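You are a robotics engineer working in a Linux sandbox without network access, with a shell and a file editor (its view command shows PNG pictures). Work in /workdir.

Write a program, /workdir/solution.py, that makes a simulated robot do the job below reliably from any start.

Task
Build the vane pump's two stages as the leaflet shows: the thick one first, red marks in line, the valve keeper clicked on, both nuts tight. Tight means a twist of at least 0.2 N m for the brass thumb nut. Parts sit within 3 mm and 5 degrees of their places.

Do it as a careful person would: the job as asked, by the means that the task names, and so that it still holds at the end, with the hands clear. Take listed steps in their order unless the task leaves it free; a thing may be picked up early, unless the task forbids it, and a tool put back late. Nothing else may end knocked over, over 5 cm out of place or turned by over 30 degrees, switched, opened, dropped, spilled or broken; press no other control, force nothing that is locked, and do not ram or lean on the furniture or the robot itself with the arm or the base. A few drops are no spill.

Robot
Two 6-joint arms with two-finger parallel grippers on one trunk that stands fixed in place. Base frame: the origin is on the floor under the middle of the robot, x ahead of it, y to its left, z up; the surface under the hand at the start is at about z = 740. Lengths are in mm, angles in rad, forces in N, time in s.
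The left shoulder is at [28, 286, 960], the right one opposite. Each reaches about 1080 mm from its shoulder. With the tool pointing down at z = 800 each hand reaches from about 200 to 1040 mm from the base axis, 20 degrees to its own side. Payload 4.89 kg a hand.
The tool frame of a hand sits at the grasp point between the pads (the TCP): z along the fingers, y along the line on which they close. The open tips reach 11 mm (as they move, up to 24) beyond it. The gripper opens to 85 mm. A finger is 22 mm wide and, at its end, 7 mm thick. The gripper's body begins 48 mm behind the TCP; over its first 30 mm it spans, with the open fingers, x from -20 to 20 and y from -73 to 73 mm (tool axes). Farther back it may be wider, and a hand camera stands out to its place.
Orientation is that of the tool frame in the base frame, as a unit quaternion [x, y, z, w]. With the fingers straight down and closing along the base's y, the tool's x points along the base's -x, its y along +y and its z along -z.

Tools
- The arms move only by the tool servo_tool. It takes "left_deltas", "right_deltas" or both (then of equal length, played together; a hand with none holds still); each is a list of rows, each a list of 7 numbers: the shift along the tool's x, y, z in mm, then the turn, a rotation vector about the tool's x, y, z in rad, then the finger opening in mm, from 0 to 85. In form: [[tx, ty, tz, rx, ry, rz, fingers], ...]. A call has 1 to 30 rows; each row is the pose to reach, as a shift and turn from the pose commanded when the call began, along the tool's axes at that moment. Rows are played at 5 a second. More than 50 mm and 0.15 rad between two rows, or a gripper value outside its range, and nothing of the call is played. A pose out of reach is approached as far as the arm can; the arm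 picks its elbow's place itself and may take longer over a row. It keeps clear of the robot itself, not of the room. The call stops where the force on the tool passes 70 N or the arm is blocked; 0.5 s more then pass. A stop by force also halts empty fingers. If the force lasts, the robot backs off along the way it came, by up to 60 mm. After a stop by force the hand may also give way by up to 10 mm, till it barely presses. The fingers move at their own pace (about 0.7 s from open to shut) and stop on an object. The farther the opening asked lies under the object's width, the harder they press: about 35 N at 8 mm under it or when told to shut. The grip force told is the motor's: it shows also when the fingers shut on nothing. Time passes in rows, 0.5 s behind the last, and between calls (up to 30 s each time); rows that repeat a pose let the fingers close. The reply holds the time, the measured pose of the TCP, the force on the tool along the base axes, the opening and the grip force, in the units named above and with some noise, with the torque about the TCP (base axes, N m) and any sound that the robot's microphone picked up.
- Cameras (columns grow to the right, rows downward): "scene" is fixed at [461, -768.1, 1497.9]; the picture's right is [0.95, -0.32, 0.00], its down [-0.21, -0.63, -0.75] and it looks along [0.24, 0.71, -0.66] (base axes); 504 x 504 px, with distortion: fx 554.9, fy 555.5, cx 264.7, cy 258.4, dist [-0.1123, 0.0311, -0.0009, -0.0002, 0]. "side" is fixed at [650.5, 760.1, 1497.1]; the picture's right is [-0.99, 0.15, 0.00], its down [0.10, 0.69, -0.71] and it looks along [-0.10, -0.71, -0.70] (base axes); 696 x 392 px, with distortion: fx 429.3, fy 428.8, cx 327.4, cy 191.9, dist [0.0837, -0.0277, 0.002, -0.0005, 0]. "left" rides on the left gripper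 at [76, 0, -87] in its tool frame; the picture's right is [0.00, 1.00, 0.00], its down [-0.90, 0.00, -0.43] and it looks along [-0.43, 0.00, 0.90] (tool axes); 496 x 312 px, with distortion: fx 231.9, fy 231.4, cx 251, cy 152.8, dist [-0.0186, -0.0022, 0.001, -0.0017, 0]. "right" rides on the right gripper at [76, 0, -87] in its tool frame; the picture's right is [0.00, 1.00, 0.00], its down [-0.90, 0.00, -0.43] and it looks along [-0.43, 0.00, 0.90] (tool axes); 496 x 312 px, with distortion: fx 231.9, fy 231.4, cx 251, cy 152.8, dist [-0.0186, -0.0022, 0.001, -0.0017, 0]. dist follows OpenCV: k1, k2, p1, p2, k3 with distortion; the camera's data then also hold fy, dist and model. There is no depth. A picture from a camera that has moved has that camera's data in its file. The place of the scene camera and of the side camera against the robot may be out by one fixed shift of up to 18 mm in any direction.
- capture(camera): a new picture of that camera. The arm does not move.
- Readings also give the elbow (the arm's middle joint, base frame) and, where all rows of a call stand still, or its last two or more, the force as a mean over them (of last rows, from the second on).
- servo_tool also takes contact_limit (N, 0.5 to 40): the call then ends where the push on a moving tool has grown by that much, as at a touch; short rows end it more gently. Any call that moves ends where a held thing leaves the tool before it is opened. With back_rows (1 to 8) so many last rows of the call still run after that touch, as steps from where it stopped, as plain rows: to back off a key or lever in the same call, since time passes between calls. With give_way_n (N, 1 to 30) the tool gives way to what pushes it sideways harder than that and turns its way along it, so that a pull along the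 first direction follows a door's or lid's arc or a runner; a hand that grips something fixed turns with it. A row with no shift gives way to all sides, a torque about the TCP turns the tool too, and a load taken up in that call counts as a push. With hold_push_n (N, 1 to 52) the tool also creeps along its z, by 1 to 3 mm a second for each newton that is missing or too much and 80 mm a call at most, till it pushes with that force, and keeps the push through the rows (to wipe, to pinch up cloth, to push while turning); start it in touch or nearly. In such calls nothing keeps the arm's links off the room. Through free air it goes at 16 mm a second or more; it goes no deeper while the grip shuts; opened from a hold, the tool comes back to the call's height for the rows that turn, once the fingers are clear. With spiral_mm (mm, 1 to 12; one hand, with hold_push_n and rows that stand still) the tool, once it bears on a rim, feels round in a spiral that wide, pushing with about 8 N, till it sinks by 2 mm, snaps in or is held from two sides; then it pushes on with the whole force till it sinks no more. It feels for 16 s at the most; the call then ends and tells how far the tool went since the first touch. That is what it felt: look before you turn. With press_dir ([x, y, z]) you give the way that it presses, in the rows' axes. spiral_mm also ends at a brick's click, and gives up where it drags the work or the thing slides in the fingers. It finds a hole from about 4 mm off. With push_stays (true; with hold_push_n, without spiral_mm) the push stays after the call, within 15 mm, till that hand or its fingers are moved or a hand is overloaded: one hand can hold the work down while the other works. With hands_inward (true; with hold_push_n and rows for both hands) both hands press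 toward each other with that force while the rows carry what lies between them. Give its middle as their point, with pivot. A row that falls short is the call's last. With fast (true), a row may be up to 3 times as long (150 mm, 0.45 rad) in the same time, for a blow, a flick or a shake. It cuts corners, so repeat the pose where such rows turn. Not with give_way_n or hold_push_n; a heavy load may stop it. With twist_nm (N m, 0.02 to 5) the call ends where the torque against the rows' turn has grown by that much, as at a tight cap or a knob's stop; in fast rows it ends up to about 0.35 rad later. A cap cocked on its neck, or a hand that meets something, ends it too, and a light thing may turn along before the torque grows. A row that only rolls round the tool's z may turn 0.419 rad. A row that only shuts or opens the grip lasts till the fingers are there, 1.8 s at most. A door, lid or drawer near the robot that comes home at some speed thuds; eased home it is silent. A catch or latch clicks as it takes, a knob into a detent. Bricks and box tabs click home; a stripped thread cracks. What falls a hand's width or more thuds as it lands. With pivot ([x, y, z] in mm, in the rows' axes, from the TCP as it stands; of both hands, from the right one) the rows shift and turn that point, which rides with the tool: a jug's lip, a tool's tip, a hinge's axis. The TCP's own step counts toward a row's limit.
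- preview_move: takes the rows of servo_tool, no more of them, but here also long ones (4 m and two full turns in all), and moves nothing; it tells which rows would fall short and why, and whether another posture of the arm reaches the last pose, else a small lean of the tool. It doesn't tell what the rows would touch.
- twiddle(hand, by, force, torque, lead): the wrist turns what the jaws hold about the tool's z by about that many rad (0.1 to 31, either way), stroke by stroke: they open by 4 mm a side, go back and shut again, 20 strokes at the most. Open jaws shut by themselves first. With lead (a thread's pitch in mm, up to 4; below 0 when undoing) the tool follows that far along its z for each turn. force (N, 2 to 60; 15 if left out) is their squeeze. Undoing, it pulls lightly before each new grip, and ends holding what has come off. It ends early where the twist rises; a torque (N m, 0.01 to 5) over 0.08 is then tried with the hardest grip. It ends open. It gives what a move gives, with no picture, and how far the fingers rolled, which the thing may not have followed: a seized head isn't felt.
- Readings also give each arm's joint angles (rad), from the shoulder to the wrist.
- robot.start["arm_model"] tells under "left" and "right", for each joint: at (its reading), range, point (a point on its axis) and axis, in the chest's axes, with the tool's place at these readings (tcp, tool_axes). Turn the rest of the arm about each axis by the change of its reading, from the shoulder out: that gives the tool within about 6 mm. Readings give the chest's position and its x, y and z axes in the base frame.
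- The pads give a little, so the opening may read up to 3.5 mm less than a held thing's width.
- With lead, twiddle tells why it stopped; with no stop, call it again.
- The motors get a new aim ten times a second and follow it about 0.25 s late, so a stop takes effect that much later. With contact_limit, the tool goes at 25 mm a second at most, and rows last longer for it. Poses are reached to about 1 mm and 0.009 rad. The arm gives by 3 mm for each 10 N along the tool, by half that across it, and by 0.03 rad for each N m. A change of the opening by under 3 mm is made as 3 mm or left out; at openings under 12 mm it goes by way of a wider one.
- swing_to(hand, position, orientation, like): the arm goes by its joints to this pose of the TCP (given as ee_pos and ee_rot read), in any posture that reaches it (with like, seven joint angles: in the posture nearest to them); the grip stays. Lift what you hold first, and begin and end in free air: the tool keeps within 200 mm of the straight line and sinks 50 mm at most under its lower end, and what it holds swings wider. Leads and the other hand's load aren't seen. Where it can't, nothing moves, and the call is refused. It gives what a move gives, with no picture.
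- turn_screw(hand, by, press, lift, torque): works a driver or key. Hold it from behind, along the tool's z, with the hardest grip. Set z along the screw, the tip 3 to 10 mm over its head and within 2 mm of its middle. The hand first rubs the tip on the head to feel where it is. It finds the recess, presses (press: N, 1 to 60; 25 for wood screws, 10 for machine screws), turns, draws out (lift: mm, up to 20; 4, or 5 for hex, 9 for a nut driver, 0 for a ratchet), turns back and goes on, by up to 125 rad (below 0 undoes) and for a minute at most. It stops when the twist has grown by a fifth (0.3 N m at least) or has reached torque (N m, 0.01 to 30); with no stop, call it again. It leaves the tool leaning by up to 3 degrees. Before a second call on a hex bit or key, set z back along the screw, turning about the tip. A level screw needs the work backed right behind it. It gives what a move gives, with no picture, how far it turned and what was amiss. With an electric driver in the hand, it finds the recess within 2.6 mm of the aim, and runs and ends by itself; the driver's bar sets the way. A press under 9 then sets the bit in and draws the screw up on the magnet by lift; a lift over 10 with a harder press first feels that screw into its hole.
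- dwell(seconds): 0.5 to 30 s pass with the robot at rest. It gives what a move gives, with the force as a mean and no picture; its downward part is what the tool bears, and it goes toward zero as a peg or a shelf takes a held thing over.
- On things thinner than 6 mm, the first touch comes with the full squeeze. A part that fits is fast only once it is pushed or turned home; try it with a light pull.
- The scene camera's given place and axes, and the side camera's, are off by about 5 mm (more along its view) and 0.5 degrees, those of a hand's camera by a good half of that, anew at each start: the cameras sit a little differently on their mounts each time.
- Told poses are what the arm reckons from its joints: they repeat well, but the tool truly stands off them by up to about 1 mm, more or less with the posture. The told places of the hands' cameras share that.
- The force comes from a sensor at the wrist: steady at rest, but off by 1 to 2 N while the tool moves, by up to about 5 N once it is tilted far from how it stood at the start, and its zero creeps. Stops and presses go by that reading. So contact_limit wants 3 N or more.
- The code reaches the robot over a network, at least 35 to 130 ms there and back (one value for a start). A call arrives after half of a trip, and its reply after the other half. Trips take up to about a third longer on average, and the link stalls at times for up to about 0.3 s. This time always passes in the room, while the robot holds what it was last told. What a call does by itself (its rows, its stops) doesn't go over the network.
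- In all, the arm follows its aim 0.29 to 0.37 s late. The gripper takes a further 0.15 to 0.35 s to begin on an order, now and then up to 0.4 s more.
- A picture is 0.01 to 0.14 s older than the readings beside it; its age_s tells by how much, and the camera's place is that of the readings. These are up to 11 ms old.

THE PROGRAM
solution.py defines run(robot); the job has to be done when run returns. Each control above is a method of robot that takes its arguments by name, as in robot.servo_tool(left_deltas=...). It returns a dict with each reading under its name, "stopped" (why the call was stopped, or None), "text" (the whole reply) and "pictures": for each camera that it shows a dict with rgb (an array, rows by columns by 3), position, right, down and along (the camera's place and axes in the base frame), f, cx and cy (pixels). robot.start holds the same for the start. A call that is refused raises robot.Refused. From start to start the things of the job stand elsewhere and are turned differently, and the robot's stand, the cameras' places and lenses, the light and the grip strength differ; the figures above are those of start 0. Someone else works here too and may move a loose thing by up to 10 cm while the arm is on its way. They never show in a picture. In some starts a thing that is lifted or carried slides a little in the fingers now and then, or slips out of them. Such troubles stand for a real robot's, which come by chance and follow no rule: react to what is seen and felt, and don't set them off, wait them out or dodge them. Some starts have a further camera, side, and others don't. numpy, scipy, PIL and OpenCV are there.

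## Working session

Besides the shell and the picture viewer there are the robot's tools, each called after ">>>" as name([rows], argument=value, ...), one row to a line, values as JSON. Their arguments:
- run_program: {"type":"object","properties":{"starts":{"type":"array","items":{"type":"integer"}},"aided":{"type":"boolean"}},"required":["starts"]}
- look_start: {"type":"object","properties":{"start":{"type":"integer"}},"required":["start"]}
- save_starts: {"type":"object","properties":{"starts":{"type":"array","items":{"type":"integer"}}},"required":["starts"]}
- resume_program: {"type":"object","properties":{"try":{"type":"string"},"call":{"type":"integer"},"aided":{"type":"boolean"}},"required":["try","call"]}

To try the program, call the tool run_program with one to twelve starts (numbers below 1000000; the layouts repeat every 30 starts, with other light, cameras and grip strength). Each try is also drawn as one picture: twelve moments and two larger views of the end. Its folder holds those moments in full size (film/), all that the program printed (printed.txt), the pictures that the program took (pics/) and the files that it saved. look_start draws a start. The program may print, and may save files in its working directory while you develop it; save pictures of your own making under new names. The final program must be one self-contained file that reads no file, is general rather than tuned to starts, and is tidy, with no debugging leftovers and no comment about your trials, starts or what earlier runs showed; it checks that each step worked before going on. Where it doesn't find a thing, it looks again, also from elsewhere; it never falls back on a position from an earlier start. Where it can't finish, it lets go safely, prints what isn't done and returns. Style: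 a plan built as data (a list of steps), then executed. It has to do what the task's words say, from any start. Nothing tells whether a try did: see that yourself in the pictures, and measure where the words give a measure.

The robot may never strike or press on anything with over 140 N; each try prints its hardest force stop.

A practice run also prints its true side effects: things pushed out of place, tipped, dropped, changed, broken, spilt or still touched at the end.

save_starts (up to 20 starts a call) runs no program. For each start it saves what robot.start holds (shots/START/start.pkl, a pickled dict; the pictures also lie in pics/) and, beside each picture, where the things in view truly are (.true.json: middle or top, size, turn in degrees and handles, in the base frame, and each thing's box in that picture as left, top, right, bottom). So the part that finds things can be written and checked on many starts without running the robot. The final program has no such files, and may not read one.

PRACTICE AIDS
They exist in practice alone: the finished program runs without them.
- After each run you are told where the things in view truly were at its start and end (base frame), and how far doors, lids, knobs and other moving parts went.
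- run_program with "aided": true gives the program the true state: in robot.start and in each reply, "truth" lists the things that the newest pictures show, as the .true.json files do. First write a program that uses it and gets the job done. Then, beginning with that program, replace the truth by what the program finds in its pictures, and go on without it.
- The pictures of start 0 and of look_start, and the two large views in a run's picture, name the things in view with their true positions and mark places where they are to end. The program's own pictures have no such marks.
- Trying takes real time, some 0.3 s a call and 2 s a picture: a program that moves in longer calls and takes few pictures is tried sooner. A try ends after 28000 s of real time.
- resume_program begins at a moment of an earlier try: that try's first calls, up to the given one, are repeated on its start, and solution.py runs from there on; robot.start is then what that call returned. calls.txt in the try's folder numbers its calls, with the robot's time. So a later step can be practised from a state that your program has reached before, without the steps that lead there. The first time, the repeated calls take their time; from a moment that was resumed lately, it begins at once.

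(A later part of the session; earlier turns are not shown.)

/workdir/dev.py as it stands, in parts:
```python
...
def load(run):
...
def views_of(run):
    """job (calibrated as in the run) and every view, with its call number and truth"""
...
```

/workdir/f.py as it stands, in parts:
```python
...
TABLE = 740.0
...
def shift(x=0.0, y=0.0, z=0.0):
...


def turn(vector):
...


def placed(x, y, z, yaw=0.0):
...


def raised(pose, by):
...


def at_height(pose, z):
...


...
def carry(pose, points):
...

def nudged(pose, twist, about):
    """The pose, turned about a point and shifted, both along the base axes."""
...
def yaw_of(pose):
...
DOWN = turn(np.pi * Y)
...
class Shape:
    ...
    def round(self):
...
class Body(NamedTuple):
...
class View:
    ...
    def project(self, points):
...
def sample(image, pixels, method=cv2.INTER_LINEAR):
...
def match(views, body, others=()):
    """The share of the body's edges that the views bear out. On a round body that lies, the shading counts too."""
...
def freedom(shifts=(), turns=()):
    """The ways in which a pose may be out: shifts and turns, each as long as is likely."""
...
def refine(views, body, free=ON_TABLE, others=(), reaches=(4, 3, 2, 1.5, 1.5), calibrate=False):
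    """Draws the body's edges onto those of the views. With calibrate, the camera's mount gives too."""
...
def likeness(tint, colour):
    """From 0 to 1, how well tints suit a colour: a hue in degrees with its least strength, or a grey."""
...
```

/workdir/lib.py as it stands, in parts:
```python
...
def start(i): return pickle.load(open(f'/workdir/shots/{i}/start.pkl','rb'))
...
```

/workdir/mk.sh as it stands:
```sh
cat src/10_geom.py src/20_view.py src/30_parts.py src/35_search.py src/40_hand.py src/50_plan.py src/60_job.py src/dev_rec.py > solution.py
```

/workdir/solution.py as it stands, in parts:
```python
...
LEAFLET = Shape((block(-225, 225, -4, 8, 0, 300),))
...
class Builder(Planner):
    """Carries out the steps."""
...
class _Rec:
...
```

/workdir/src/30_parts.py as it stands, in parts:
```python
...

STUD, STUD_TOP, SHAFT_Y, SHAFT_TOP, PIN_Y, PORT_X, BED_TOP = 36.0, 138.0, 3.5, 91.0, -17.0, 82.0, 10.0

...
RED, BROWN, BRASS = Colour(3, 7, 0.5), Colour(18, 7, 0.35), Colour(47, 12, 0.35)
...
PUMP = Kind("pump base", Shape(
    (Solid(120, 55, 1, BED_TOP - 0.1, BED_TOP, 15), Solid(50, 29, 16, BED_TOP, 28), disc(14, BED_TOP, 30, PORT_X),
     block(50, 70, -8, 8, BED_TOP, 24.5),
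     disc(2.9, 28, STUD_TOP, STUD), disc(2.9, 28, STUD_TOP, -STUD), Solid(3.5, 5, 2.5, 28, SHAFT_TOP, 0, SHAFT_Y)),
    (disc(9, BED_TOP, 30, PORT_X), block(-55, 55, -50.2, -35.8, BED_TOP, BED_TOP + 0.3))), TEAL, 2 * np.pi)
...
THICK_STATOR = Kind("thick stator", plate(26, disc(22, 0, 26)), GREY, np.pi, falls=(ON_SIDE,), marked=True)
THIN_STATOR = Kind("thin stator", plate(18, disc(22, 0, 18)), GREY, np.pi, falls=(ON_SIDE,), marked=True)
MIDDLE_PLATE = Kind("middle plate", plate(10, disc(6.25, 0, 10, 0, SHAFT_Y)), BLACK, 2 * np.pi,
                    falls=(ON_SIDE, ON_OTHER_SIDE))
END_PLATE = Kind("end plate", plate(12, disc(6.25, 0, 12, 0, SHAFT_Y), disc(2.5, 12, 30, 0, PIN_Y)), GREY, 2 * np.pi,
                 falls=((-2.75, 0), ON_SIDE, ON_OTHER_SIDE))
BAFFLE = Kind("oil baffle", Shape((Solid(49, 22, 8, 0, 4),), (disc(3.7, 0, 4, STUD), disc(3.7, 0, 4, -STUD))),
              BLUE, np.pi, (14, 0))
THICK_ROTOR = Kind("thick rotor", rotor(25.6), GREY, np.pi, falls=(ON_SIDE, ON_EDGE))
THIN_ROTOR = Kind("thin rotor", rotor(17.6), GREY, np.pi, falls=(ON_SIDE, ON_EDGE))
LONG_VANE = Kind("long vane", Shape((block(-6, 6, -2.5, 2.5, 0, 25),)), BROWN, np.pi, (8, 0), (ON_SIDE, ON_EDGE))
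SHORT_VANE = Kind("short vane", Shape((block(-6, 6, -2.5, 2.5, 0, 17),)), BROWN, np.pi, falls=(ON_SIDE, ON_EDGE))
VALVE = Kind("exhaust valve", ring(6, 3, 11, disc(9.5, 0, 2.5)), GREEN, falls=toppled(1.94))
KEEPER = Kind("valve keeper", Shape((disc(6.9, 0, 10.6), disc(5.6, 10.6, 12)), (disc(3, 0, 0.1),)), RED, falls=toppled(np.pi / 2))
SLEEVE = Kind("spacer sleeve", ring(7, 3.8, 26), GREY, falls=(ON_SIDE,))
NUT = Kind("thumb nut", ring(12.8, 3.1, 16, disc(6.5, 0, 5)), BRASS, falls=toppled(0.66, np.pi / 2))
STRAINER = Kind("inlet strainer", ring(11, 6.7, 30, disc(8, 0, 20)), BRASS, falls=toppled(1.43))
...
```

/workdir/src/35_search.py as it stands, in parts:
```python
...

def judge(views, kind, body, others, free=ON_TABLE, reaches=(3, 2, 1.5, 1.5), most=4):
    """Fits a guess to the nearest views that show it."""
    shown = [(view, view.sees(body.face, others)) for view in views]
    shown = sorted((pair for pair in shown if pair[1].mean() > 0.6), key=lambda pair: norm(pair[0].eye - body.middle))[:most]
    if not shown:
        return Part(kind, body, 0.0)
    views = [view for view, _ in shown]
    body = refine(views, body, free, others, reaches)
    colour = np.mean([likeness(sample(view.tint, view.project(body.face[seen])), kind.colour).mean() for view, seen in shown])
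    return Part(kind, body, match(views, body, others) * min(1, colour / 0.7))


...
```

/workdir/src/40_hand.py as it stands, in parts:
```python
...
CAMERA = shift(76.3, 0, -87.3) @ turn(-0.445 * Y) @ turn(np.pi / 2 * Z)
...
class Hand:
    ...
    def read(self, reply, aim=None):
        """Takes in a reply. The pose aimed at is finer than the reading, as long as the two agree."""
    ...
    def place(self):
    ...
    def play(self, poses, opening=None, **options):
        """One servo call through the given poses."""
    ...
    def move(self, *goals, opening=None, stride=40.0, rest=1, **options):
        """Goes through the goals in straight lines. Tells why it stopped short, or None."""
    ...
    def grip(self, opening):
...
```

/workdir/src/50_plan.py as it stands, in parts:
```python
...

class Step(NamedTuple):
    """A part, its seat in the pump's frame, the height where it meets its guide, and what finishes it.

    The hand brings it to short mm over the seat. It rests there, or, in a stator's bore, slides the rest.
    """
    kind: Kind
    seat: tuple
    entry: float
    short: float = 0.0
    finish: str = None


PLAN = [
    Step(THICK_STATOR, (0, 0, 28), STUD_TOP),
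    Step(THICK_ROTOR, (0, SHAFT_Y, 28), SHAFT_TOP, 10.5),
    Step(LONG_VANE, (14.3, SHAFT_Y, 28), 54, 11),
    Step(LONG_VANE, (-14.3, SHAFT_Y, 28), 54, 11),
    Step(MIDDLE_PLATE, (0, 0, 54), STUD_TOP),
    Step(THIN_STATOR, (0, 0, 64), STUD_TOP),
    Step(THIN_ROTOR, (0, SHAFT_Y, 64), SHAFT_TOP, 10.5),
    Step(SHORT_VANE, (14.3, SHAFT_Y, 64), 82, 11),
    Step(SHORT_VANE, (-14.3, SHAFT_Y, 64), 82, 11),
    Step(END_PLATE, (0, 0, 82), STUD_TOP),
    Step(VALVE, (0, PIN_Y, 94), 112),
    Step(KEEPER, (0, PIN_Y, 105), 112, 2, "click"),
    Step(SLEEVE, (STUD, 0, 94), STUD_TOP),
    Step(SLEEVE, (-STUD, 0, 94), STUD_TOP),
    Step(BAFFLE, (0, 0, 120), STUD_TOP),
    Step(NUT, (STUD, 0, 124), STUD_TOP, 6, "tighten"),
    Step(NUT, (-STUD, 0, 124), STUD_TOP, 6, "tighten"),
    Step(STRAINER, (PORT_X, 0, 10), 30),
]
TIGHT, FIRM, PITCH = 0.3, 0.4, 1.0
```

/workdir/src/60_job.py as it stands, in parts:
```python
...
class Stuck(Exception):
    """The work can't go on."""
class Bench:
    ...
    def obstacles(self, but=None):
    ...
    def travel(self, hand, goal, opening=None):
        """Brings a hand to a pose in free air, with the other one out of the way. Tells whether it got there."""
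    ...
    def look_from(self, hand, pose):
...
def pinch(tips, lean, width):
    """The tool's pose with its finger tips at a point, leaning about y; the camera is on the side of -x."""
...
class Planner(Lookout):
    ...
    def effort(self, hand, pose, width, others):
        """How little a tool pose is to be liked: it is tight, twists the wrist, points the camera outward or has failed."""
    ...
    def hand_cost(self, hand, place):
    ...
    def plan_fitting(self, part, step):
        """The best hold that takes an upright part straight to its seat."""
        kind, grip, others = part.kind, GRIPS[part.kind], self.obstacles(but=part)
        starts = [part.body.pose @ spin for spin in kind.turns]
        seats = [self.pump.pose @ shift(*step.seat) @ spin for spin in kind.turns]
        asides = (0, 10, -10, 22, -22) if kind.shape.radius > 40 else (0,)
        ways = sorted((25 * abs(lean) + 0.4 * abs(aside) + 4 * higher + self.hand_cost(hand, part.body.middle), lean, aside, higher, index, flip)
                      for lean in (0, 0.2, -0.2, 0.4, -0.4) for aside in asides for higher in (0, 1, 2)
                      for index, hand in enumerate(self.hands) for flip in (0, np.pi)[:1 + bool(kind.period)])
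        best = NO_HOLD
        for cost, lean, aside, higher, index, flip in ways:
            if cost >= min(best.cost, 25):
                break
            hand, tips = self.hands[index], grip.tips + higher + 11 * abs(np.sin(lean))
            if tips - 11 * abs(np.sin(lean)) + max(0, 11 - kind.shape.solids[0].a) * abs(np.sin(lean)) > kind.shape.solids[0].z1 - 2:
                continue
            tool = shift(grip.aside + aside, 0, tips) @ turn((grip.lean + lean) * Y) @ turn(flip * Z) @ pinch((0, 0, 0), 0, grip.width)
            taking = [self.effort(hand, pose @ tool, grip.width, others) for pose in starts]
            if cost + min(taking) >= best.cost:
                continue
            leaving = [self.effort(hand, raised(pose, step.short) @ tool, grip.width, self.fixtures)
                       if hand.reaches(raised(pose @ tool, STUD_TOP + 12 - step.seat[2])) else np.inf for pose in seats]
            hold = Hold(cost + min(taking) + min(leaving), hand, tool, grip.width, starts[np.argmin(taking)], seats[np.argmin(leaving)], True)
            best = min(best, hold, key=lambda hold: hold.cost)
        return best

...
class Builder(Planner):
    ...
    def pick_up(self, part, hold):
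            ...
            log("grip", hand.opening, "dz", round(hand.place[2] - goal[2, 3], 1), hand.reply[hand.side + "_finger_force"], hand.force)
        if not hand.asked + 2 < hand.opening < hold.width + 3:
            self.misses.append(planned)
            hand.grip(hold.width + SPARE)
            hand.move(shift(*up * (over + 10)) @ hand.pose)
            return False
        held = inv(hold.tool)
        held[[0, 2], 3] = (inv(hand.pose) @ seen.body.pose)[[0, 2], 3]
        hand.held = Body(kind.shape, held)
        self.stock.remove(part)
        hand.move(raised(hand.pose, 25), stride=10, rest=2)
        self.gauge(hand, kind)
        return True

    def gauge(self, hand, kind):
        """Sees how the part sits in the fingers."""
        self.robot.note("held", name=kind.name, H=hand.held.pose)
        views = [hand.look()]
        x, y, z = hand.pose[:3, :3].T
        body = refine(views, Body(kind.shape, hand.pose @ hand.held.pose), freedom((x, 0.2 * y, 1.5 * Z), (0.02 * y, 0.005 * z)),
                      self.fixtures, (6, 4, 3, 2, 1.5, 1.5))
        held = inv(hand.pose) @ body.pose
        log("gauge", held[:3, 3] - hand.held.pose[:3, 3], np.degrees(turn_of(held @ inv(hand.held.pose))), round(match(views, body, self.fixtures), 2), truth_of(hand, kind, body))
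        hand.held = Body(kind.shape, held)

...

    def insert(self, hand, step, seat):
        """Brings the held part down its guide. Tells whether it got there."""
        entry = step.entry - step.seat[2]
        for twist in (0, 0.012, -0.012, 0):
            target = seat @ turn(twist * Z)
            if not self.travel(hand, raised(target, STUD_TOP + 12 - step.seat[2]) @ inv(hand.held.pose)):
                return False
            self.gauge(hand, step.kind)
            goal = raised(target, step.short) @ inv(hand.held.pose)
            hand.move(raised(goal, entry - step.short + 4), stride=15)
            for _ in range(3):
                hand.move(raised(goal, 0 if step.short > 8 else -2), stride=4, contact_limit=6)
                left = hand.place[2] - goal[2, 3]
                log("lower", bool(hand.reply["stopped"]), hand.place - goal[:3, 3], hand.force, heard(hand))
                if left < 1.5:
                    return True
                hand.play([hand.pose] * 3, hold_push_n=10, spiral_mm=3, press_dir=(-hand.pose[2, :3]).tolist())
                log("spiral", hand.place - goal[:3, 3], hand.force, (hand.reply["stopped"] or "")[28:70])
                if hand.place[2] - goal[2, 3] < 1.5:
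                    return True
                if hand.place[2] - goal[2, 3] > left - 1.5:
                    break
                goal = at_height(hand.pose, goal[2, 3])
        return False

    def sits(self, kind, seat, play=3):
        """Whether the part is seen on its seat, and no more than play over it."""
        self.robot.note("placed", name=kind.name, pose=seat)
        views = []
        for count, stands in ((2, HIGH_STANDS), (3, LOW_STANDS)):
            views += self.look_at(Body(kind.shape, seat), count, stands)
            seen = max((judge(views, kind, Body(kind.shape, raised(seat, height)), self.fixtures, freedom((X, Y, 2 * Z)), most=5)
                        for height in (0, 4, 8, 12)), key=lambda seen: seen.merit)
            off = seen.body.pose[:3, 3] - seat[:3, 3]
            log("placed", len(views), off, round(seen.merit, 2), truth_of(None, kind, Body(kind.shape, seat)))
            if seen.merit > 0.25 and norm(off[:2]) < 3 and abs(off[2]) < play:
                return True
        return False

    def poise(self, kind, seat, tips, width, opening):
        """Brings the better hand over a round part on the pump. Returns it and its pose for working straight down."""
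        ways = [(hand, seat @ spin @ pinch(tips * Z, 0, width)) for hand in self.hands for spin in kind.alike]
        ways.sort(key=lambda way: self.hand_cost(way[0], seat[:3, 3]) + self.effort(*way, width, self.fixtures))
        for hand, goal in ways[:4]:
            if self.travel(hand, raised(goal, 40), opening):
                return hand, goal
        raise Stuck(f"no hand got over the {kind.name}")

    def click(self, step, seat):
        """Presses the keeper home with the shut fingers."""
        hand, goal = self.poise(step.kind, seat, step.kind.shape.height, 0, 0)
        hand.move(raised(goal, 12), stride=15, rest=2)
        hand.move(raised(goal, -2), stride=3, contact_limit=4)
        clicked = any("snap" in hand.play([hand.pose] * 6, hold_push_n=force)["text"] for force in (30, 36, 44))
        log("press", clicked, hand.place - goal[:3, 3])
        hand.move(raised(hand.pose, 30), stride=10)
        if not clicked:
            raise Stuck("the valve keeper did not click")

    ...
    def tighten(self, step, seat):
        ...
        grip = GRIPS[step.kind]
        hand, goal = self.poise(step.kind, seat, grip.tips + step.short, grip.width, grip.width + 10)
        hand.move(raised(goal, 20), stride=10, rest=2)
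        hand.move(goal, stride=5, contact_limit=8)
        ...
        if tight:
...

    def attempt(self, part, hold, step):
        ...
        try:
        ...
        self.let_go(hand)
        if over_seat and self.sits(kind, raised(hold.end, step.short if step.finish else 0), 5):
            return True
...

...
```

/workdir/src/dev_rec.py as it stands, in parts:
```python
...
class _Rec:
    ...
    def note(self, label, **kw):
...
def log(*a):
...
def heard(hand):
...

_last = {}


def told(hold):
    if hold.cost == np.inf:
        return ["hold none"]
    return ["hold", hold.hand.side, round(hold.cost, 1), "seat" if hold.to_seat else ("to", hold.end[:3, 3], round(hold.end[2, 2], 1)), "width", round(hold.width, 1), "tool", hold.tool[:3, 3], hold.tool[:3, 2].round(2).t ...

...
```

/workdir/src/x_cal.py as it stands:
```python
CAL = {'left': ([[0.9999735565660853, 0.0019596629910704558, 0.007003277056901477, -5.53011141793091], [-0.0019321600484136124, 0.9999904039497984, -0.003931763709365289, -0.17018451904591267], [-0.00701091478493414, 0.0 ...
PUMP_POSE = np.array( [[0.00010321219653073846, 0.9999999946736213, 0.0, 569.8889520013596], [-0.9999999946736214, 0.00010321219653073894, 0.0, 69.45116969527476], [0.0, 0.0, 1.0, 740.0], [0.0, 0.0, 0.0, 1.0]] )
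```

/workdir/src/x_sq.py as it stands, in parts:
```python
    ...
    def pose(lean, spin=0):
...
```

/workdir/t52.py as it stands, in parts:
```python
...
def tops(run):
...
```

```bash
cd /workdir; cat > t54.py <<'E'
import t52, numpy as np, cv2, solution as S, sys, glob, pickle
from dev import *
G=[]
for f in sorted(glob.glob('shots/*/start.pkl')):
    st=pickle.load(open(f,'rb'))
    for s in ('left','right'):
        im=st['pictures'][s]['rgb'].reshape(-1,3).astype(float); m=np.median(im[:len(im)//2],0); G.append(m/m.mean())
G=np.array(G); print(len(G),G.min(0),G.max(0),(G[:,0]-G[:,1]).min(),(G[:,0]-G[:,1]).max())
def skew(view, seat, height, mode):
    grid=np.dstack(np.mgrid[-9:9:0.2,-7:7:0.2, height:height+1][...,0])
    tint=S.sample(view.tint,view.project(S.carry(seat,grid)),cv2.INTER_CUBIC)
    if mode[0]=='like': w=S.likeness(tint,S.BROWN)
    else:
        brown=tint[...,0]*((tint[...,2]+.15) if mode[0]!='tint' else 1)
        w=(brown/np.percentile(brown,90)-mode[1]).clip(0,mode[2])
        if mode[0]=='both': w=w*S.likeness(tint,S.BROWN)
        if mode[0]=='gate': w=w*(tint[...,0]>0.25)
    c=np.cov(grid[...,:2].reshape(-1,2).T,aweights=w.ravel())
    return np.degrees(0.5*np.arctan2(2*c[0,1],c[0,0]-c[1,1]))
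V=t52.tops(sys.argv[1])
for h in (140,118):
  for mode in [('like',)]+[(c,lo,sp) for c in ('lin','tint','both','gate') for lo,sp in ((.3,.4),(.45,.2),(.55,.2))]:
    E=[]
    for v in V:
        if v.note['height']!=h: continue
        top=v.note['top']
        seats=sorted([v.pump@S.shift(x,3.5,0) for x in (14.7,-14.7)],key=lambda p:p[1,3])
        E+=[(skew(v,s,top-1,mode),t) for s,t in zip(seats,v.true[::2])]
    E=np.array(E); d=E[:,0]-E[:,1]
    print(h,mode,'bias %.2f sd %.2f max %.1f slope %.2f'%(d.mean(),d.std(),abs(d).max(),np.polyfit(E[:,1],E[:,0],1)[0]))
E
python3 t54.py 038_start42
```

```text
60 [0.87765957 0.98220641 0.93061224] [1.06508876 1.09967846 1.08461538] -0.19148936170212771 0.07100591715976323
140 ('like',) bias 0.04 sd 1.45 max 3.2 slope 0.84
140 ('lin', 0.3, 0.4) bias -0.00 sd 0.74 max 1.7 slope 0.92
140 ('lin', 0.45, 0.2) bias -0.02 sd 0.71 max 1.8 slope 0.93
140 ('lin', 0.55, 0.2) bias -0.05 sd 0.70 max 1.8 slope 0.93
140 ('tint', 0.3, 0.4) bias 0.04 sd 1.46 max 3.2 slope 0.83
140 ('tint', 0.45, 0.2) bias 0.03 sd 1.45 max 3.3 slope 0.83
140 ('tint', 0.55, 0.2) bias -0.00 sd 1.46 max 3.3 slope 0.83
140 ('both', 0.3, 0.4) bias 0.01 sd 0.84 max 1.9 slope 0.90
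140 ('both', 0.45, 0.2) bias -0.00 sd 0.74 max 1.7 slope 0.92
140 ('both', 0.55, 0.2) bias -0.05 sd 0.70 max 1.8 slope 0.93
140 ('gate', 0.3, 0.4) bias 0.00 sd 0.86 max 1.9 slope 0.90
140 ('gate', 0.45, 0.2) bias -0.02 sd 0.72 max 1.8 slope 0.92
140 ('gate', 0.55, 0.2) bias -0.05 sd 0.70 max 1.8 slope 0.93
118 ('like',) bias 0.01 sd 1.34 max 3.0 slope 0.84
118 ('lin', 0.3, 0.4) bias 0.01 sd 0.56 max 1.3 slope 0.94
118 ('lin', 0.45, 0.2) bias 0.01 sd 0.53 max 1.3 slope 0.95
118 ('lin', 0.55, 0.2) bias 0.01 sd 0.52 max 1.2 slope 0.95
118 ('tint', 0.3, 0.4) bias -0.02 sd 1.26 max 2.8 slope 0.85
118 ('tint', 0.45, 0.2) bias -0.04 sd 1.21 max 2.7 slope 0.85
118 ('tint', 0.55, 0.2) bias -0.01 sd 1.18 max 2.4 slope 0.85
118 ('both', 0.3, 0.4) bias 0.02 sd 0.60 max 1.4 slope 0.93
118 ('both', 0.45, 0.2) bias 0.02 sd 0.53 max 1.3 slope 0.95
118 ('both', 0.55, 0.2) bias 0.01 sd 0.52 max 1.2 slope 0.95
118 ('gate', 0.3, 0.4) bias 0.01 sd 0.61 max 1.4 slope 0.93
118 ('gate', 0.45, 0.2) bias 0.01 sd 0.53 max 1.3 slope 0.95
118 ('gate', 0.55, 0.2) bias 0.01 sd 0.52 max 1.2 slope 0.95
```

```bash
cd /workdir; cat > t55.py <<'E'
import t52, numpy as np, cv2, solution as S, sys
from dev import *
V=t52.tops(sys.argv[1])
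for h in (118,):
  for reaches in ((3,2,1.5,1.5,1.2),(5,4,3,2,1.5,1.2),(6,4,3,2,1.5)):
   for prior in (.04,.1):
    E=[]
    for v in V:
        if v.note['height']!=h: continue
        top=v.note['top']; K=S.THIN_ROTOR if top>60 else S.THICK_ROTOR
        rotor=S.Body(K.shape,v.pump@S.shift(0,3.5,64 if top>60 else 28))
        seen=S.refine([v],rotor,S.freedom((S.X,S.Y),(prior*S.Z,)),[S.Body(S.PUMP.shape,v.pump)],reaches)
        E.append((np.degrees(S.yaw_of(np.linalg.inv(rotor.pose)@seen.pose)),v.true[1],S.match([v],seen)))
    E=np.array(E); d=E[:,0]-E[:,1]
    print(h,reaches,prior,'bias %.2f sd %.2f max %.1f slope %.2f'%(d.mean(),d.std(),abs(d).max(),np.polyfit(E[:,1],E[:,0],1)[0]),E[:,2].min())
E
python3 t55.py 038_start42; cat t49.py | head -40; cat sm.sh fl.sh
```

```text
118 (3, 2, 1.5, 1.5, 1.2) 0.04 bias 0.02 sd 0.39 max 0.8 slope 0.93 0.7151121565404867
118 (3, 2, 1.5, 1.5, 1.2) 0.1 bias -0.06 sd 0.31 max 0.7 slope 1.01 0.7172910557413477
118 (5, 4, 3, 2, 1.5, 1.2) 0.04 bias 0.02 sd 0.39 max 0.8 slope 0.93 0.7151227991034049
118 (5, 4, 3, 2, 1.5, 1.2) 0.1 bias -0.06 sd 0.31 max 0.7 slope 1.02 0.7168472390107548
118 (6, 4, 3, 2, 1.5) 0.04 bias 0.02 sd 0.37 max 0.8 slope 0.94 0.7152680118038873
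118 (6, 4, 3, 2, 1.5) 0.1 bias -0.04 sd 0.29 max 0.6 slope 1.02 0.7173875185224777
import re,glob,sys,ast,numpy as np
for r in sys.argv[1:]:
  for d in sorted(glob.glob(f'runs/{r}_*')):
    L=open(d+'/log.txt').read().split('\n'); name='';g=[];k=0
    for i,l in enumerate(L):
        if l.startswith('====='): name=l; k+=1
        if 'vane' not in name: continue
        if l.startswith('hold'): hold=l; g=[]
        if l.startswith('gauge'): g.append(re.findall(r'\[[^\]]*\]',l)[:2])
        if l.startswith('spiral') and 'SP' in sys.argv[0]+'SP':
            sg=1 if k in(3,8) else -1
            a=np.array(ast.literal_eval(re.findall(r'\[[^\]]*\]',L[i-1])[0])); b=np.array(ast.literal_eval(re.findall(r'\[[^\]]*\]',l)[0]))
            tx=ast.literal_eval(re.findall(r'\[[^\]]*\]',hold)[1])
            print(d[5:].replace('_start','/'),name.split()[1],sg,hold.split()[1],'stop z %.1f'%a[2],'-> radial %.1f lateral %.1f z %.1f'%(-b[1]*sg,b[0],b[2]),'gauge x,z',*[(ast.literal_eval(x[0])[0],ast.literal_eval(x[0])[2],ast.literal_eval(x[1])[1]) for x in g])
# summary of a run's logs: only what is out of the ordinary
for d in runs/$1_start*; do echo "#### $d: $(tail -1 $d/printed.txt | cut -c1-110)"; awk '/^=====/{h=$0; p=0; next} /SLIPPED|DROP|seek|NO HOLD|IN THE WAY|descent stopped|\[.to.,/ { if(!p) print h; p=1 } p && !/^(descent \[|gauge|grip|lower|spiral|twiddle|press|mark|  !)/' $d/log.txt | cut -c1-${2:-190} | head -${3:-40}; done
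# fl.sh RUN START "name" [lines] : the log of the drill steps of a part
awk -v n="$3" '/^=====/{p=index($0,n)>0} p' runs/$1_start$2/log.txt | cut -c1-${5:-150} | head -${4:-30}
```

```bash
cd /workdir; cp -r src old/src_038; python3 - <<'E'
import re
def sub(f,a,b,n=1):
    s=open(f).read(); assert s.count(a)>=1,(f,a); 
    if n==1: assert s.count(a)==1,(f,a,s.count(a))
    open(f,'w').write(s.replace(a,b))
P='src/50_plan.py'; J='src/60_job.py'
s=open(P).read(); i=s.index('class Step(NamedTuple)')
s=s[:i]+'''class Step(NamedTuple):
    """A part, its seat in the pump's frame, the height where it meets its guide, and what finishes it.

    Let go, it slides down by drop into a bore where the fingers can't follow, or it stays short of its seat
    until the finish takes it home.
    """
    kind: Kind
    seat: tuple
    entry: float
    drop: float = 0.0
    short: float = 0.0
    finish: str = None


PLAN = [
    Step(THICK_STATOR, (0, 0, 28), STUD_TOP),
    Step(THICK_ROTOR, (0, SHAFT_Y, 28), SHAFT_TOP, drop=10.5),
    Step(LONG_VANE, (VANE_X, SHAFT_Y, 28), 54, drop=11),
    Step(LONG_VANE, (-VANE_X, SHAFT_Y, 28), 54, drop=11, finish="square"),
    Step(MIDDLE_PLATE, (0, 0, 54), STUD_TOP),
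    Step(THIN_STATOR, (0, 0, 64), STUD_TOP),
    Step(THIN_ROTOR, (0, SHAFT_Y, 64), SHAFT_TOP, drop=10.5),
    Step(SHORT_VANE, (VANE_X, SHAFT_Y, 64), 82, drop=11),
    Step(SHORT_VANE, (-VANE_X, SHAFT_Y, 64), 82, drop=11, finish="square"),
    Step(END_PLATE, (0, 0, 82), STUD_TOP),
    Step(VALVE, (0, PIN_Y, 94), 112),
    Step(KEEPER, (0, PIN_Y, 105), 112, short=2, finish="click"),
    Step(SLEEVE, (STUD, 0, 94), STUD_TOP),
    Step(SLEEVE, (-STUD, 0, 94), STUD_TOP),
    Step(BAFFLE, (0, 0, 120), STUD_TOP),
    Step(NUT, (STUD, 0, 124), STUD_TOP, short=6, finish="tighten"),
    Step(NUT, (-STUD, 0, 124), STUD_TOP, short=6, finish="tighten"),
    Step(STRAINER, (PORT_X, 0, 10), 30),
]
TIGHT, FIRM, PITCH = 0.3, 0.4, 1.0
'''
open(P,'w').write(s)
sub('src/30_parts.py','STUD, STUD_TOP, SHAFT_Y, SHAFT_TOP, PIN_Y, PORT_X, BED_TOP = 36.0, 138.0, 3.5, 91.0, -17.0, 82.0, 10.0',
 'STUD, VANE_X, PORT_X, SHAFT_Y, PIN_Y = 36.0, 14.6, 82.0, 3.5, -17.0\nBED_TOP, SHAFT_TOP, STUD_TOP = 10.0, 91.0, 138.0')
sub(J,'raised(pose, step.short) @ tool','raised(pose, step.drop + step.short) @ tool')
sub(J,'''        """Sees how the part sits in the fingers."""''','''        """Sees how the part sits in the fingers. Returns the view."""''')
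sub(J,'''        hand.held = Body(kind.shape, held)

    def put_down''','''        hand.held = Body(kind.shape, held)
        return views[0]

    def put_down''')
s=open(J).read(); i=s.index('    def insert(self'); j=s.index('    def sits(self')
s=s[:i]+'''    def rotor_offset(self, view, held=()):
        """The topmost rotor has play on its shaft: this takes a pose from where it belongs to where the view shows it."""
        rotor = next(body for body in self.fitted[::-1] if body.shape.notches)
        others = [body for body in self.fixtures if body is not rotor and body.shape.radius > 40] + list(held)
        seen = refine([view], rotor, freedom((X, Y), (0.06 * Z,)), others, (3, 2, 1.5, 1.5, 1.2))
        return seen.pose @ inv(rotor.pose)

    def insert(self, hand, step, seat):
        """Brings the held part down its guide. Tells whether it got there."""
        for twist in (0, 0.012, -0.012, 0):
            target = seat @ turn(twist * Z)
            if not self.travel(hand, at_height(target, TABLE + STUD_TOP + 12) @ inv(hand.held.pose)):
                return False
            view = self.gauge(hand, step.kind)
            if step.kind in (LONG_VANE, SHORT_VANE):
                target = self.rotor_offset(view, [Body(step.kind.shape, hand.pose @ hand.held.pose)]) @ target
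                log("slot", (inv(self.pump.pose) @ target)[:3, 3] - step.seat, round(np.degrees(yaw_of(inv(seat) @ target)), 1), truth_stage(step))
            hand.move(at_height(target, TABLE + step.entry + 4) @ inv(hand.held.pose), stride=15)
            if self.lower(hand, raised(target, step.drop + step.short) @ inv(hand.held.pose), not step.drop):
                return True
        return False

    def lower(self, hand, goal, to_touch):
        """Lowers the held part gently, and feels for the way on where it bears on a rim. Tells whether it got down."""
        aim = goal
        for _ in range(3):
            hand.move(raised(aim, -2 * to_touch), stride=4, contact_limit=6)
            left = hand.place[2] - goal[2, 3]
            log("lower", bool(hand.reply["stopped"]), hand.place - goal[:3, 3], hand.force, heard(hand))
            if left < 1.5:
                return True
            hand.play([hand.pose] * 3, hold_push_n=10, spiral_mm=3, press_dir=(-hand.pose[2, :3]).tolist())
            log("spiral", hand.place - goal[:3, 3], hand.force, (hand.reply["stopped"] or "")[28:70])
            if hand.place[2] - goal[2, 3] < 1.5:
                if not to_touch:
                    hand.move(goal, rest=2)
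                return True
            if hand.place[2] - goal[2, 3] > left - 1.5:
                break
            aim = at_height(hand.pose, goal[2, 3])
        return False

'''+s[j:]
i=s.index('    def poise(self'); j=s.index('        hand.move(raised(goal, 12), stride=15, rest=2)')
s=s[:i]+'''    def poise(self, poses, width, opening):
        """Brings a hand over the easiest of some tool poses on the pump. Returns the hand and that pose."""
        ways = sorted(itertools.product(self.hands, poses), key=lambda way:
                      self.hand_cost(way[0], way[1][:3, 3]) + self.effort(*way, width, self.obstacles()))
        for hand, goal in ways[:4]:
            if self.travel(hand, raised(goal, 40), opening):
                return hand, goal
        raise Stuck("no hand got over the pump")

    def nudge(self, axis, angle):
        """Sets the edges of the finger tips lightly onto the two vanes and twists them about the rotor's axis."""
        hand, goal = self.poise([axis @ pinch((0, 0, 0), lean, 21) @ shift(-11) for lean in (-0.9, -0.8, -0.7)], 21, 21)
        hand.move(raised(goal, 6), stride=15, rest=2)
        hand.move(raised(goal, -2), stride=2, contact_limit=3)
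        touching = at_height(goal, max(hand.place[2] - 0.4, goal[2, 3] - 1.5))
        log("nudge", hand.side, round(angle, 2), round(hand.place[2] - goal[2, 3], 1), goal[:3, 2].round(2).tolist())
        hand.move(touching, nudged(touching, np.r_[0, 0, 0, angle * Z], axis[:3, 3]), rest=3)
        hand.move(raised(hand.pose, 10), stride=5, rest=0)

    def square(self, step, seat):
        """Looks at the rotor and its vanes from straight above, and nudges them until they stand straight."""
        axis = self.pump.pose @ placed(0, SHAFT_Y, step.entry - 1, np.pi / 2)
        stand = axis @ shift(CAMERA[0, 3], 0, 31) @ DOWN
        for limit in np.radians(np.linspace(3.4, 4.6, 13)):
            hand = max(sorted(self.hands, key=lambda hand: hand is not self.busy), key=lambda hand: hand.reaches(stand))
            view = self.look_from(hand, stand)
            skews = [yaw_of(self.rotor_offset(view))] + [slant(view, vane) for vane in (self.fitted[-1], Body(step.kind.shape, seat))]
            log("skews", np.degrees(skews), truth_stage(step))
            worst = max(skews, key=abs)
            if abs(worst) < limit:
                return
            self.nudge(axis, -np.sign(worst) * min(0.14 + abs(worst), 0.27))
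        raise Stuck(f"a {step.kind.name} does not stand straight")

    def click(self, step, seat):
        """Presses the keeper home with the shut fingers."""
        hand, goal = self.poise([seat @ spin @ pinch(step.kind.shape.height * Z, 0, 0) for spin in step.kind.alike], 0, 0)
'''+s[j:]
open(J,'w').write(s)
sub(J,'''        hand, goal = self.poise(step.kind, seat, grip.tips + step.short, grip.width, grip.width + 10)
''','''        tool = pinch((grip.tips + step.short) * Z, 0, grip.width)
        hand, goal = self.poise([seat @ spin @ tool for spin in step.kind.alike], grip.width, grip.width + 10)
''')
sub(J,'raised(hold.end, step.short if step.finish else 0)','raised(hold.end, step.short)')
sub('src/35_search.py','''def judge(views''','''def slant(view, vane):
    """By how much a vane's brown top, seen from straight above, is turned against that body."""
    grid = np.mgrid[-9:9:0.2, -7:7:0.2, 0:1].reshape(3, -1).T + vane.shape.height * Z
    tint = sample(view.tint, view.project(carry(vane.pose, grid)), cv2.INTER_CUBIC)
    red = tint[:, 0] * (tint[:, 2] + 0.15)
    weight = (red / np.percentile(red, 90) - 0.45).clip(0, 0.2) * likeness(tint, BROWN) + 1e-9
    (along, mixed), (_, across) = np.cov(grid[:, :2].T, aweights=weight)
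    return np.arctan2(2 * mixed, along - across) / 2


def judge(views''')
sub('src/dev_rec.py','''_last = {}
''','''_last = {}


def truth_stage(step):
    T = [t for t in _last.get("truth") or [] if ("vane" in t["name"] or "rotor" in t["name"]) and "block" not in t["name"] and abs(t["centre"][2] - 740 - (step.entry + step.seat[2]) / 2) < 3]
    return "TRUE", [int(t["yaw"] % 180 - 90) for t in sorted(T, key=lambda t: ("vane" in t["name"], t["centre"][1]))]
''')
E
sh mk.sh; python3 -c "import solution"; grep -n "step.short\|\.short" src/60_job.py | cut -c1-160; grep -n "=====" runs/028_start47/log.txt runs/028_start46/log.txt | head -40
```

```text
392:            leaving = [self.effort(hand, raised(pose, step.drop + step.short) @ tool, grip.width, self.fixtures)
547:            if self.lower(hand, raised(target, step.drop + step.short) @ inv(hand.held.pose), not step.drop):
640:        tool = pinch((grip.tips + step.short) * Z, 0, grip.width)
668:        if over_seat and self.sits(kind, raised(hold.end, step.short), 5):
runs/028_start47/log.txt:2:===== thick stator call 64
runs/028_start47/log.txt:16:===== thick rotor call 97
runs/028_start47/log.txt:26:===== long vane call 121
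runs/028_start47/log.txt:36:===== long vane call 147
runs/028_start47/log.txt:47:===== middle plate call 173
runs/028_start47/log.txt:57:===== thin stator call 199
runs/028_start47/log.txt:70:===== thin rotor call 230
runs/028_start47/log.txt:92:===== short vane call 332
runs/028_start47/log.txt:102:===== short vane call 357
runs/028_start47/log.txt:113:===== end plate call 383
runs/028_start47/log.txt:123:===== exhaust valve call 409
runs/028_start47/log.txt:133:===== valve keeper call 435
runs/028_start47/log.txt:147:===== spacer sleeve call 474
runs/028_start47/log.txt:157:===== spacer sleeve call 499
runs/028_start47/log.txt:177:===== oil baffle call 540
runs/028_start47/log.txt:187:===== thumb nut call 565
runs/028_start47/log.txt:202:===== thumb nut call 600
runs/028_start47/log.txt:218:===== inlet strainer call 636
runs/028_start46/log.txt:2:===== thick stator call 54
runs/028_start46/log.txt:13:===== thick rotor call 81
runs/028_start46/log.txt:23:===== long vane call 105
runs/028_start46/log.txt:34:===== long vane call 132
runs/028_start46/log.txt:44:===== middle plate call 157
runs/028_start46/log.txt:55:===== thin stator call 184
runs/028_start46/log.txt:68:===== thin rotor call 215
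runs/028_start46/log.txt:78:===== short vane call 240
runs/028_start46/log.txt:89:===== short vane call 267
runs/028_start46/log.txt:99:===== end plate call 292
runs/028_start46/log.txt:110:===== exhaust valve call 319
runs/028_start46/log.txt:120:===== valve keeper call 345
runs/028_start46/log.txt:132:===== spacer sleeve call 376
runs/028_start46/log.txt:142:===== spacer sleeve call 401
runs/028_start46/log.txt:152:===== oil baffle call 425
runs/028_start46/log.txt:162:===== thumb nut call 450
runs/028_start46/log.txt:177:===== thumb nut call 485
runs/028_start46/log.txt:192:===== inlet strainer call 520
```

```bash
cd /workdir; cat > cal.py <<'E'
import sys
from dev import *
job,V=views_of(sys.argv[1])
print("\nCAL =",{h.side:(h.mount.tolist(),h.frame.tolist()) for h in job.hands},"\nPUMP_POSE = np.array(",job.pump.pose.tolist(),")\nLEAF_POSE = np.array(",job.leaflet.pose.tolist(),")")
E
cat > src/x_sq3.py <<'E'


def run(robot):
    robot = _Rec(robot)
    b = Builder(robot)
    b.pump, b.leaflet = Body(PUMP.shape, PUMP_POSE), Body(LEAFLET, LEAF_POSE)
    for h in b.hands:
        h.mount, h.frame = map(np.array, CAL[h.side]); h.read(robot.start)
    b.busy = min(b.hands, key=lambda h: norm(h.place[:2] - PUMP_POSE[:2, 3]))
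    b.fitted = [Body(s.kind.shape, PUMP_POSE @ shift(*s.seat)) for s in PLAN[:INDEX]]
    step = PLAN[INDEX]
    axis = b.pump.pose @ placed(0, SHAFT_Y, step.entry - 1, np.pi / 2)
    rng = np.random.default_rng(SEED)
    for n in range(ROUNDS):
        log("== round", n, robot.n)
        try:
            b.square(step, PUMP_POSE @ shift(*step.seat))
        except Stuck as e:
            log("STUCK", e)
        if n == ROUNDS - 1: break
        hand, goal = b.poise([axis @ pinch((0, 0, 0), -0.9, 21) @ shift(-11)], 21, 21)
        hand.move(raised(goal, 6), stride=15, rest=2)
        hand.move(raised(goal, -2), stride=2, contact_limit=3)
        base = at_height(goal, hand.place[2] - 0.5)
        sign = rng.choice([-1, 1])
        hand.move(*[p for d in (0.27, -rng.uniform(0.12, 0.22)) for p in [nudged(base, np.r_[0, 0, 0, 0, 0, d * sign], axis[:3, 3])] * 3], rest=1)
        hand.move(raised(hand.pose, 10))
E
cat > mksq.sh <<'E'
sh mk.sh; python3 cal.py $1 > src/x_cal.py; cat src/x_cal.py src/x_sq3.py >> solution.py; printf '\n\nINDEX, SEED, ROUNDS = %s, %s, %s\n' $2 $3 $4 >> solution.py
E
sh mksq.sh 028_start47 3 1 14; tail -3 solution.py
```

```text
INDEX, SEED, ROUNDS = 3, 1, 14
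```

>>> resume_program(try="028_start47", call=173, aided=true)

```text
start 47: the program ran to its end; ended at 1526 s after 628 calls; force stops 0; side effects: none; picture: runs/039_start47/film.png
truly, at the start (base frame, mm): thick stator middle [900.0, 259.0, 753.0], turned 59.0 degrees; thick rotor middle [852.0, 35.0, 753.0], turned -22.0 degrees; long vane middle [570.0, -267.0, 761.0], turned -66.0 degrees; long vane middle [587.0, -304.0, 761.0], turned -66.0 degrees; thin stator middle [609.0, 22.0, 749.0], turned 13.0 degrees; thin rotor middle [516.0, 225.0, 749.0], turned -7.0 degrees; short vane middle [868.0, -66.0, 749.0], turned 51.0 degrees; short vane middle [550.0, -66.0, 749.0], turned -29.0 degrees; black middle plate middle [739.0, 188.0, 745.0], turned 7.0 degrees; silver end plate middle [620.0, 315.0, 755.0], turned 150.0 degrees; exhaust valve middle [709.0, -242.0, 745.0], turned 138.0 degrees; inlet strainer middle [598.0, -183.0, 755.0], turned -115.0 degrees; blue oil baffle middle [805.0, -278.0, 756.0], turned -106.0 degrees; spacer sleeve middle [713.0, 119.0, 753.0], turned -10.0 degrees; spacer sleeve middle [860.0, -149.0, 753.0], turned -178.0 degrees; valve keeper middle [621.0, -48.0, 746.0], turned -64.0 degrees
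truly, at the end (base frame, mm): thick stator middle [721.0, -30.0, 781.0], turned -90.0 degrees; thick rotor middle [723.0, -30.0, 781.0], turned -88.0 degrees; long vane middle [723.0, -45.0, 781.0], turned 91.0 degrees; long vane middle [723.0, -14.0, 781.0], turned 88.0 degrees; thin stator middle [609.0, 22.0, 749.0], turned 13.0 degrees; thin rotor middle [516.0, 225.0, 749.0], turned -7.0 degrees; short vane middle [868.0, -66.0, 749.0], turned 51.0 degrees; short vane middle [550.0, -66.0, 749.0], turned -29.0 degrees; black middle plate middle [739.0, 188.0, 745.0], turned 7.0 degrees; silver end plate middle [620.0, 315.0, 755.0], turned 150.0 degrees; exhaust valve middle [709.0, -242.0, 745.0], turned 138.0 degrees; inlet strainer middle [598.0, -183.0, 755.0], turned -115.0 degrees; blue oil baffle middle [805.0, -278.0, 756.0], turned -106.0 degrees; spacer sleeve middle [713.0, 119.0, 753.0], turned -10.0 degrees; spacer sleeve middle [860.0, -149.0, 753.0], turned -178.0 degrees; valve keeper middle [621.0, -48.0, 746.0], turned -64.0 degrees
```

```bash
cd /workdir; cat runs/039_start47/log.txt | cut -c1-120
```

```text
== round 0 0
skews [2.4, 0.4, 2.8] ['TRUE', [3, 1, 2]]
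== round 1 8
skews [5.4, 3.2, 5.4] ['TRUE', [6, 3, 6]]
nudge right -0.23 -0.5 [0.64, 0.0, -0.76]
skews [2.4, 4.6, 4.5] ['TRUE', [3, 3, 5]]
nudge right -0.22 -2.0 [0.64, 0.0, -0.76]
skews [-6.2, -0.7, -5.0] ['TRUE', [-6, -1, -5]]
nudge right 0.25 -0.5 [0.64, 0.0, -0.76]
skews [-0.8, -3.4, -3.3] ['TRUE', [-1, -3, -3]]
== round 2 44
skews [-6.5, -8.5, -8.1] ['TRUE', [-7, -9, -8]]
nudge right 0.27 -0.6 [0.64, 0.0, -0.76]
skews [4.7, 0.1, -0.3] ['TRUE', [5, 0, -1]]
nudge right -0.22 -2.0 [0.64, 0.0, -0.76]
skews [-6.2, -2.5, -4.3] ['TRUE', [-6, -2, -5]]
nudge right 0.25 -0.4 [0.64, 0.0, -0.76]
skews [0.6, -1.1, -2.2] ['TRUE', [1, -2, -3]]
== round 3 80
skews [-6.0, -5.6, -5.2] ['TRUE', [-6, -7, -6]]
nudge right 0.24 -2.0 [0.64, 0.0, -0.76]
skews [5.9, 5.9, 0.2] ['TRUE', [6, 6, -1]]
nudge right -0.24 -0.5 [0.64, 0.0, -0.76]
skews [3.1, 6.5, 2.1] ['TRUE', [3, 6, 1]]
nudge right -0.25 -2.0 [0.64, 0.0, -0.76]
skews [-6.4, -5.5, -4.5] ['TRUE', [-6, -5, -5]]
nudge right 0.25 -2.0 [0.64, 0.0, -0.76]
skews [6.0, 4.2, 1.9] ['TRUE', [6, 4, 1]]
nudge right -0.25 -0.7 [0.64, 0.0, -0.76]
skews [0.7, 2.9, 1.2] ['TRUE', [1, 2, 2]]
== round 4 134
skews [-6.2, -5.7, -1.7] ['TRUE', [-6, -7, -2]]
nudge right 0.25 -0.6 [0.64, 0.0, -0.76]
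skews [-4.2, -6.7, -2.1] ['TRUE', [-4, -7, -2]]
nudge right 0.26 -2.0 [0.64, 0.0, -0.76]
skews [5.3, 3.8, 0.8] ['TRUE', [6, 4, 1]]
nudge right -0.23 -0.4 [0.64, 0.0, -0.76]
skews [2.1, 4.7, 2.2] ['TRUE', [2, 3, 1]]
nudge right -0.22 -0.6 [0.64, 0.0, -0.76]
skews [-4.4, -1.3, -2.5] ['TRUE', [-4, -1, -3]]
nudge right 0.22 -0.5 [0.64, 0.0, -0.76]
skews [-0.9, -1.3, -3.3] ['TRUE', [-1, -1, -3]]
== round 5 188
skews [-0.6, -1.3, 0.8] ['TRUE', [0, -1, 2]]
== round 6 197
skews [-4.0, -3.7, -0.3] ['TRUE', [-4, -5, 0]]
nudge right 0.21 -0.4 [0.64, 0.0, -0.76]
skews [0.3, -0.5, -1.3] ['TRUE', [0, -1, 0]]
== round 7 215
skews [6.0, 4.0, 6.5] ['TRUE', [6, 4, 8]]
nudge right -0.25 -0.5 [0.64, 0.0, -0.76]
skews [3.5, 5.4, 6.1] ['TRUE', [4, 4, 6]]
nudge right -0.25 -0.5 [0.64, 0.0, -0.76]
skews [-4.5, -1.2, -0.7] ['TRUE', [-4, -1, -2]]
nudge right 0.22 -2.0 [0.64, 0.0, -0.76]
skews [5.5, 4.9, 1.1] ['TRUE', [6, 5, 2]]
nudge right -0.24 -2.0 [0.64, 0.0, -0.76]
skews [-6.2, -5.2, -5.5] ['TRUE', [-6, -4, -4]]
nudge right 0.25 -0.6 [0.64, 0.0, -0.76]
skews [-2.3, -4.0, -4.2] ['TRUE', [-2, -3, -3]]
nudge right 0.21 -0.4 [0.64, 0.0, -0.76]
skews [4.9, 2.3, -0.6] ['TRUE', [5, 2, -1]]
nudge right -0.23 -2.0 [0.64, 0.0, -0.76]
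skews [-6.3, -4.5, -3.1] ['TRUE', [-6, -5, -3]]
nudge right 0.25 -0.5 [0.64, 0.0, -0.76]
skews [-2.9, -4.8, -3.4] ['TRUE', [-3, -4, -3]]
nudge right 0.22 -2.0 [0.64, 0.0, -0.76]
skews [5.7, 2.9, 1.6] ['TRUE', [6, 3, 1]]
nudge right -0.24 -2.0 [0.64, 0.0, -0.76]
skews [-6.4, -4.0, -4.4] ['TRUE', [-6, -4, -5]]
nudge right 0.25 -2.0 [0.64, 0.0, -0.76]
skews [5.8, 4.2, 3.0] ['TRUE', [6, 4, 2]]
nudge right -0.24 -0.4 [0.64, 0.0, -0.76]
skews [4.4, 5.5, 2.8] ['TRUE', [5, 4, 3]]
nudge right -0.24 -0.4 [0.64, 0.0, -0.76]
STUCK a long vane does not stand straight
== round 8 337
skews [6.2, 1.1, 5.5] ['TRUE', [6, 0, 7]]
nudge right -0.25 -0.4 [0.64, 0.0, -0.76]
skews [4.1, 1.8, 5.2] ['TRUE', [5, 1, 6]]
nudge right -0.23 -0.5 [0.64, 0.0, -0.76]
skews [0.6, 2.1, 3.7] ['TRUE', [0, 0, 4]]
nudge right -0.2 -2.0 [0.64, 0.0, -0.76]
skews [-5.9, -3.7, -2.7] ['TRUE', [-6, -5, -3]]
nudge right 0.24 -2.0 [0.64, 0.0, -0.76]
skews [-1.3, -2.7, -2.5] ['TRUE', [-1, -2, -2]]
== round 9 382
skews [-6.3, -5.3, -2.6] ['TRUE', [-6, -7, -3]]
nudge right 0.25 -0.8 [0.64, 0.0, -0.76]
skews [4.5, -0.3, 0.3] ['TRUE', [5, -1, 1]]
nudge right -0.22 -2.0 [0.64, 0.0, -0.76]
skews [-5.3, -1.4, -3.1] ['TRUE', [-5, -2, -4]]
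nudge right 0.23 -0.6 [0.64, 0.0, -0.76]
skews [-2.1, -2.8, -4.0] ['TRUE', [-2, -2, -3]]
nudge right 0.21 -2.0 [0.64, 0.0, -0.76]
skews [4.3, 2.2, -0.5] ['TRUE', [5, 2, -1]]
nudge right -0.21 -2.0 [0.64, 0.0, -0.76]
skews [-6.4, -2.5, -1.5] ['TRUE', [-6, -2, -3]]
nudge right 0.25 -0.6 [0.64, 0.0, -0.76]
skews [0.7, -1.3, -1.7] ['TRUE', [1, -1, -2]]
== round 10 445
skews [2.9, -0.2, 3.5] ['TRUE', [3, -2, 5]]
nudge right -0.2 -2.0 [0.64, 0.0, -0.76]
skews [-5.6, -3.4, -2.4] ['TRUE', [-6, -3, -3]]
nudge right 0.24 -2.0 [0.64, 0.0, -0.76]
skews [5.9, 4.2, 1.2] ['TRUE', [6, 4, 1]]
nudge right -0.24 -0.8 [0.64, 0.0, -0.76]
skews [-0.8, 2.2, 1.3] ['TRUE', [-1, 1, 1]]
== round 11 481
skews [4.3, 3.9, 4.1] ['TRUE', [5, 5, 4]]
nudge right -0.22 -2.0 [0.64, 0.0, -0.76]
skews [-6.1, -2.0, -1.3] ['TRUE', [-6, -1, -1]]
nudge right 0.25 -0.5 [0.64, 0.0, -0.76]
skews [5.8, 3.2, 2.8] ['TRUE', [6, 4, 2]]
nudge right -0.24 -0.5 [0.64, 0.0, -0.76]
skews [2.1, 3.6, 2.8] ['TRUE', [2, 3, 2]]
== round 12 517
skews [6.1, 7.1, 6.5] ['TRUE', [6, 7, 8]]
nudge right -0.26 -2.0 [0.64, 0.0, -0.76]
skews [-6.3, -3.0, -5.6] ['TRUE', [-6, -2, -4]]
nudge right 0.25 -0.5 [0.64, 0.0, -0.76]
skews [-0.5, -2.2, -1.9] ['TRUE', [0, -1, -2]]
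== round 13 544
skews [-6.6, -8.9, -8.1] ['TRUE', [-6, -9, -8]]
nudge right 0.27 -2.0 [0.64, 0.0, -0.76]
skews [5.8, 2.3, 2.6] ['TRUE', [6, 2, 1]]
nudge right -0.24 -2.0 [0.64, 0.0, -0.76]
skews [-6.2, -2.4, -5.5] ['TRUE', [-6, -2, -6]]
nudge right 0.25 -2.0 [0.64, 0.0, -0.76]
skews [6.1, 4.1, 0.7] ['TRUE', [6, 6, 0]]
nudge right -0.25 -0.5 [0.64, 0.0, -0.76]
skews [3.4, 4.8, 1.6] ['TRUE', [4, 5, 1]]
nudge right -0.22 -2.0 [0.64, 0.0, -0.76]
skews [-6.5, -1.2, -4.6] ['TRUE', [-6, -1, -4]]
nudge right 0.25 -2.0 [0.64, 0.0, -0.76]
skews [5.9, 5.9, 2.5] ['TRUE', [6, 6, 1]]
nudge right -0.24 -2.0 [0.64, 0.0, -0.76]
skews [-5.4, -0.1, -3.2] ['TRUE', [-6, 1, -4]]
nudge right 0.23 -0.5 [0.64, 0.0, -0.76]
skews [-3.2, -1.2, -4.5] ['TRUE', [-3, 0, -4]]
nudge right 0.22 -0.5 [0.64, 0.0, -0.76]
skews [2.1, 0.7, -1.2] ['TRUE', [2, 1, -2]]
```

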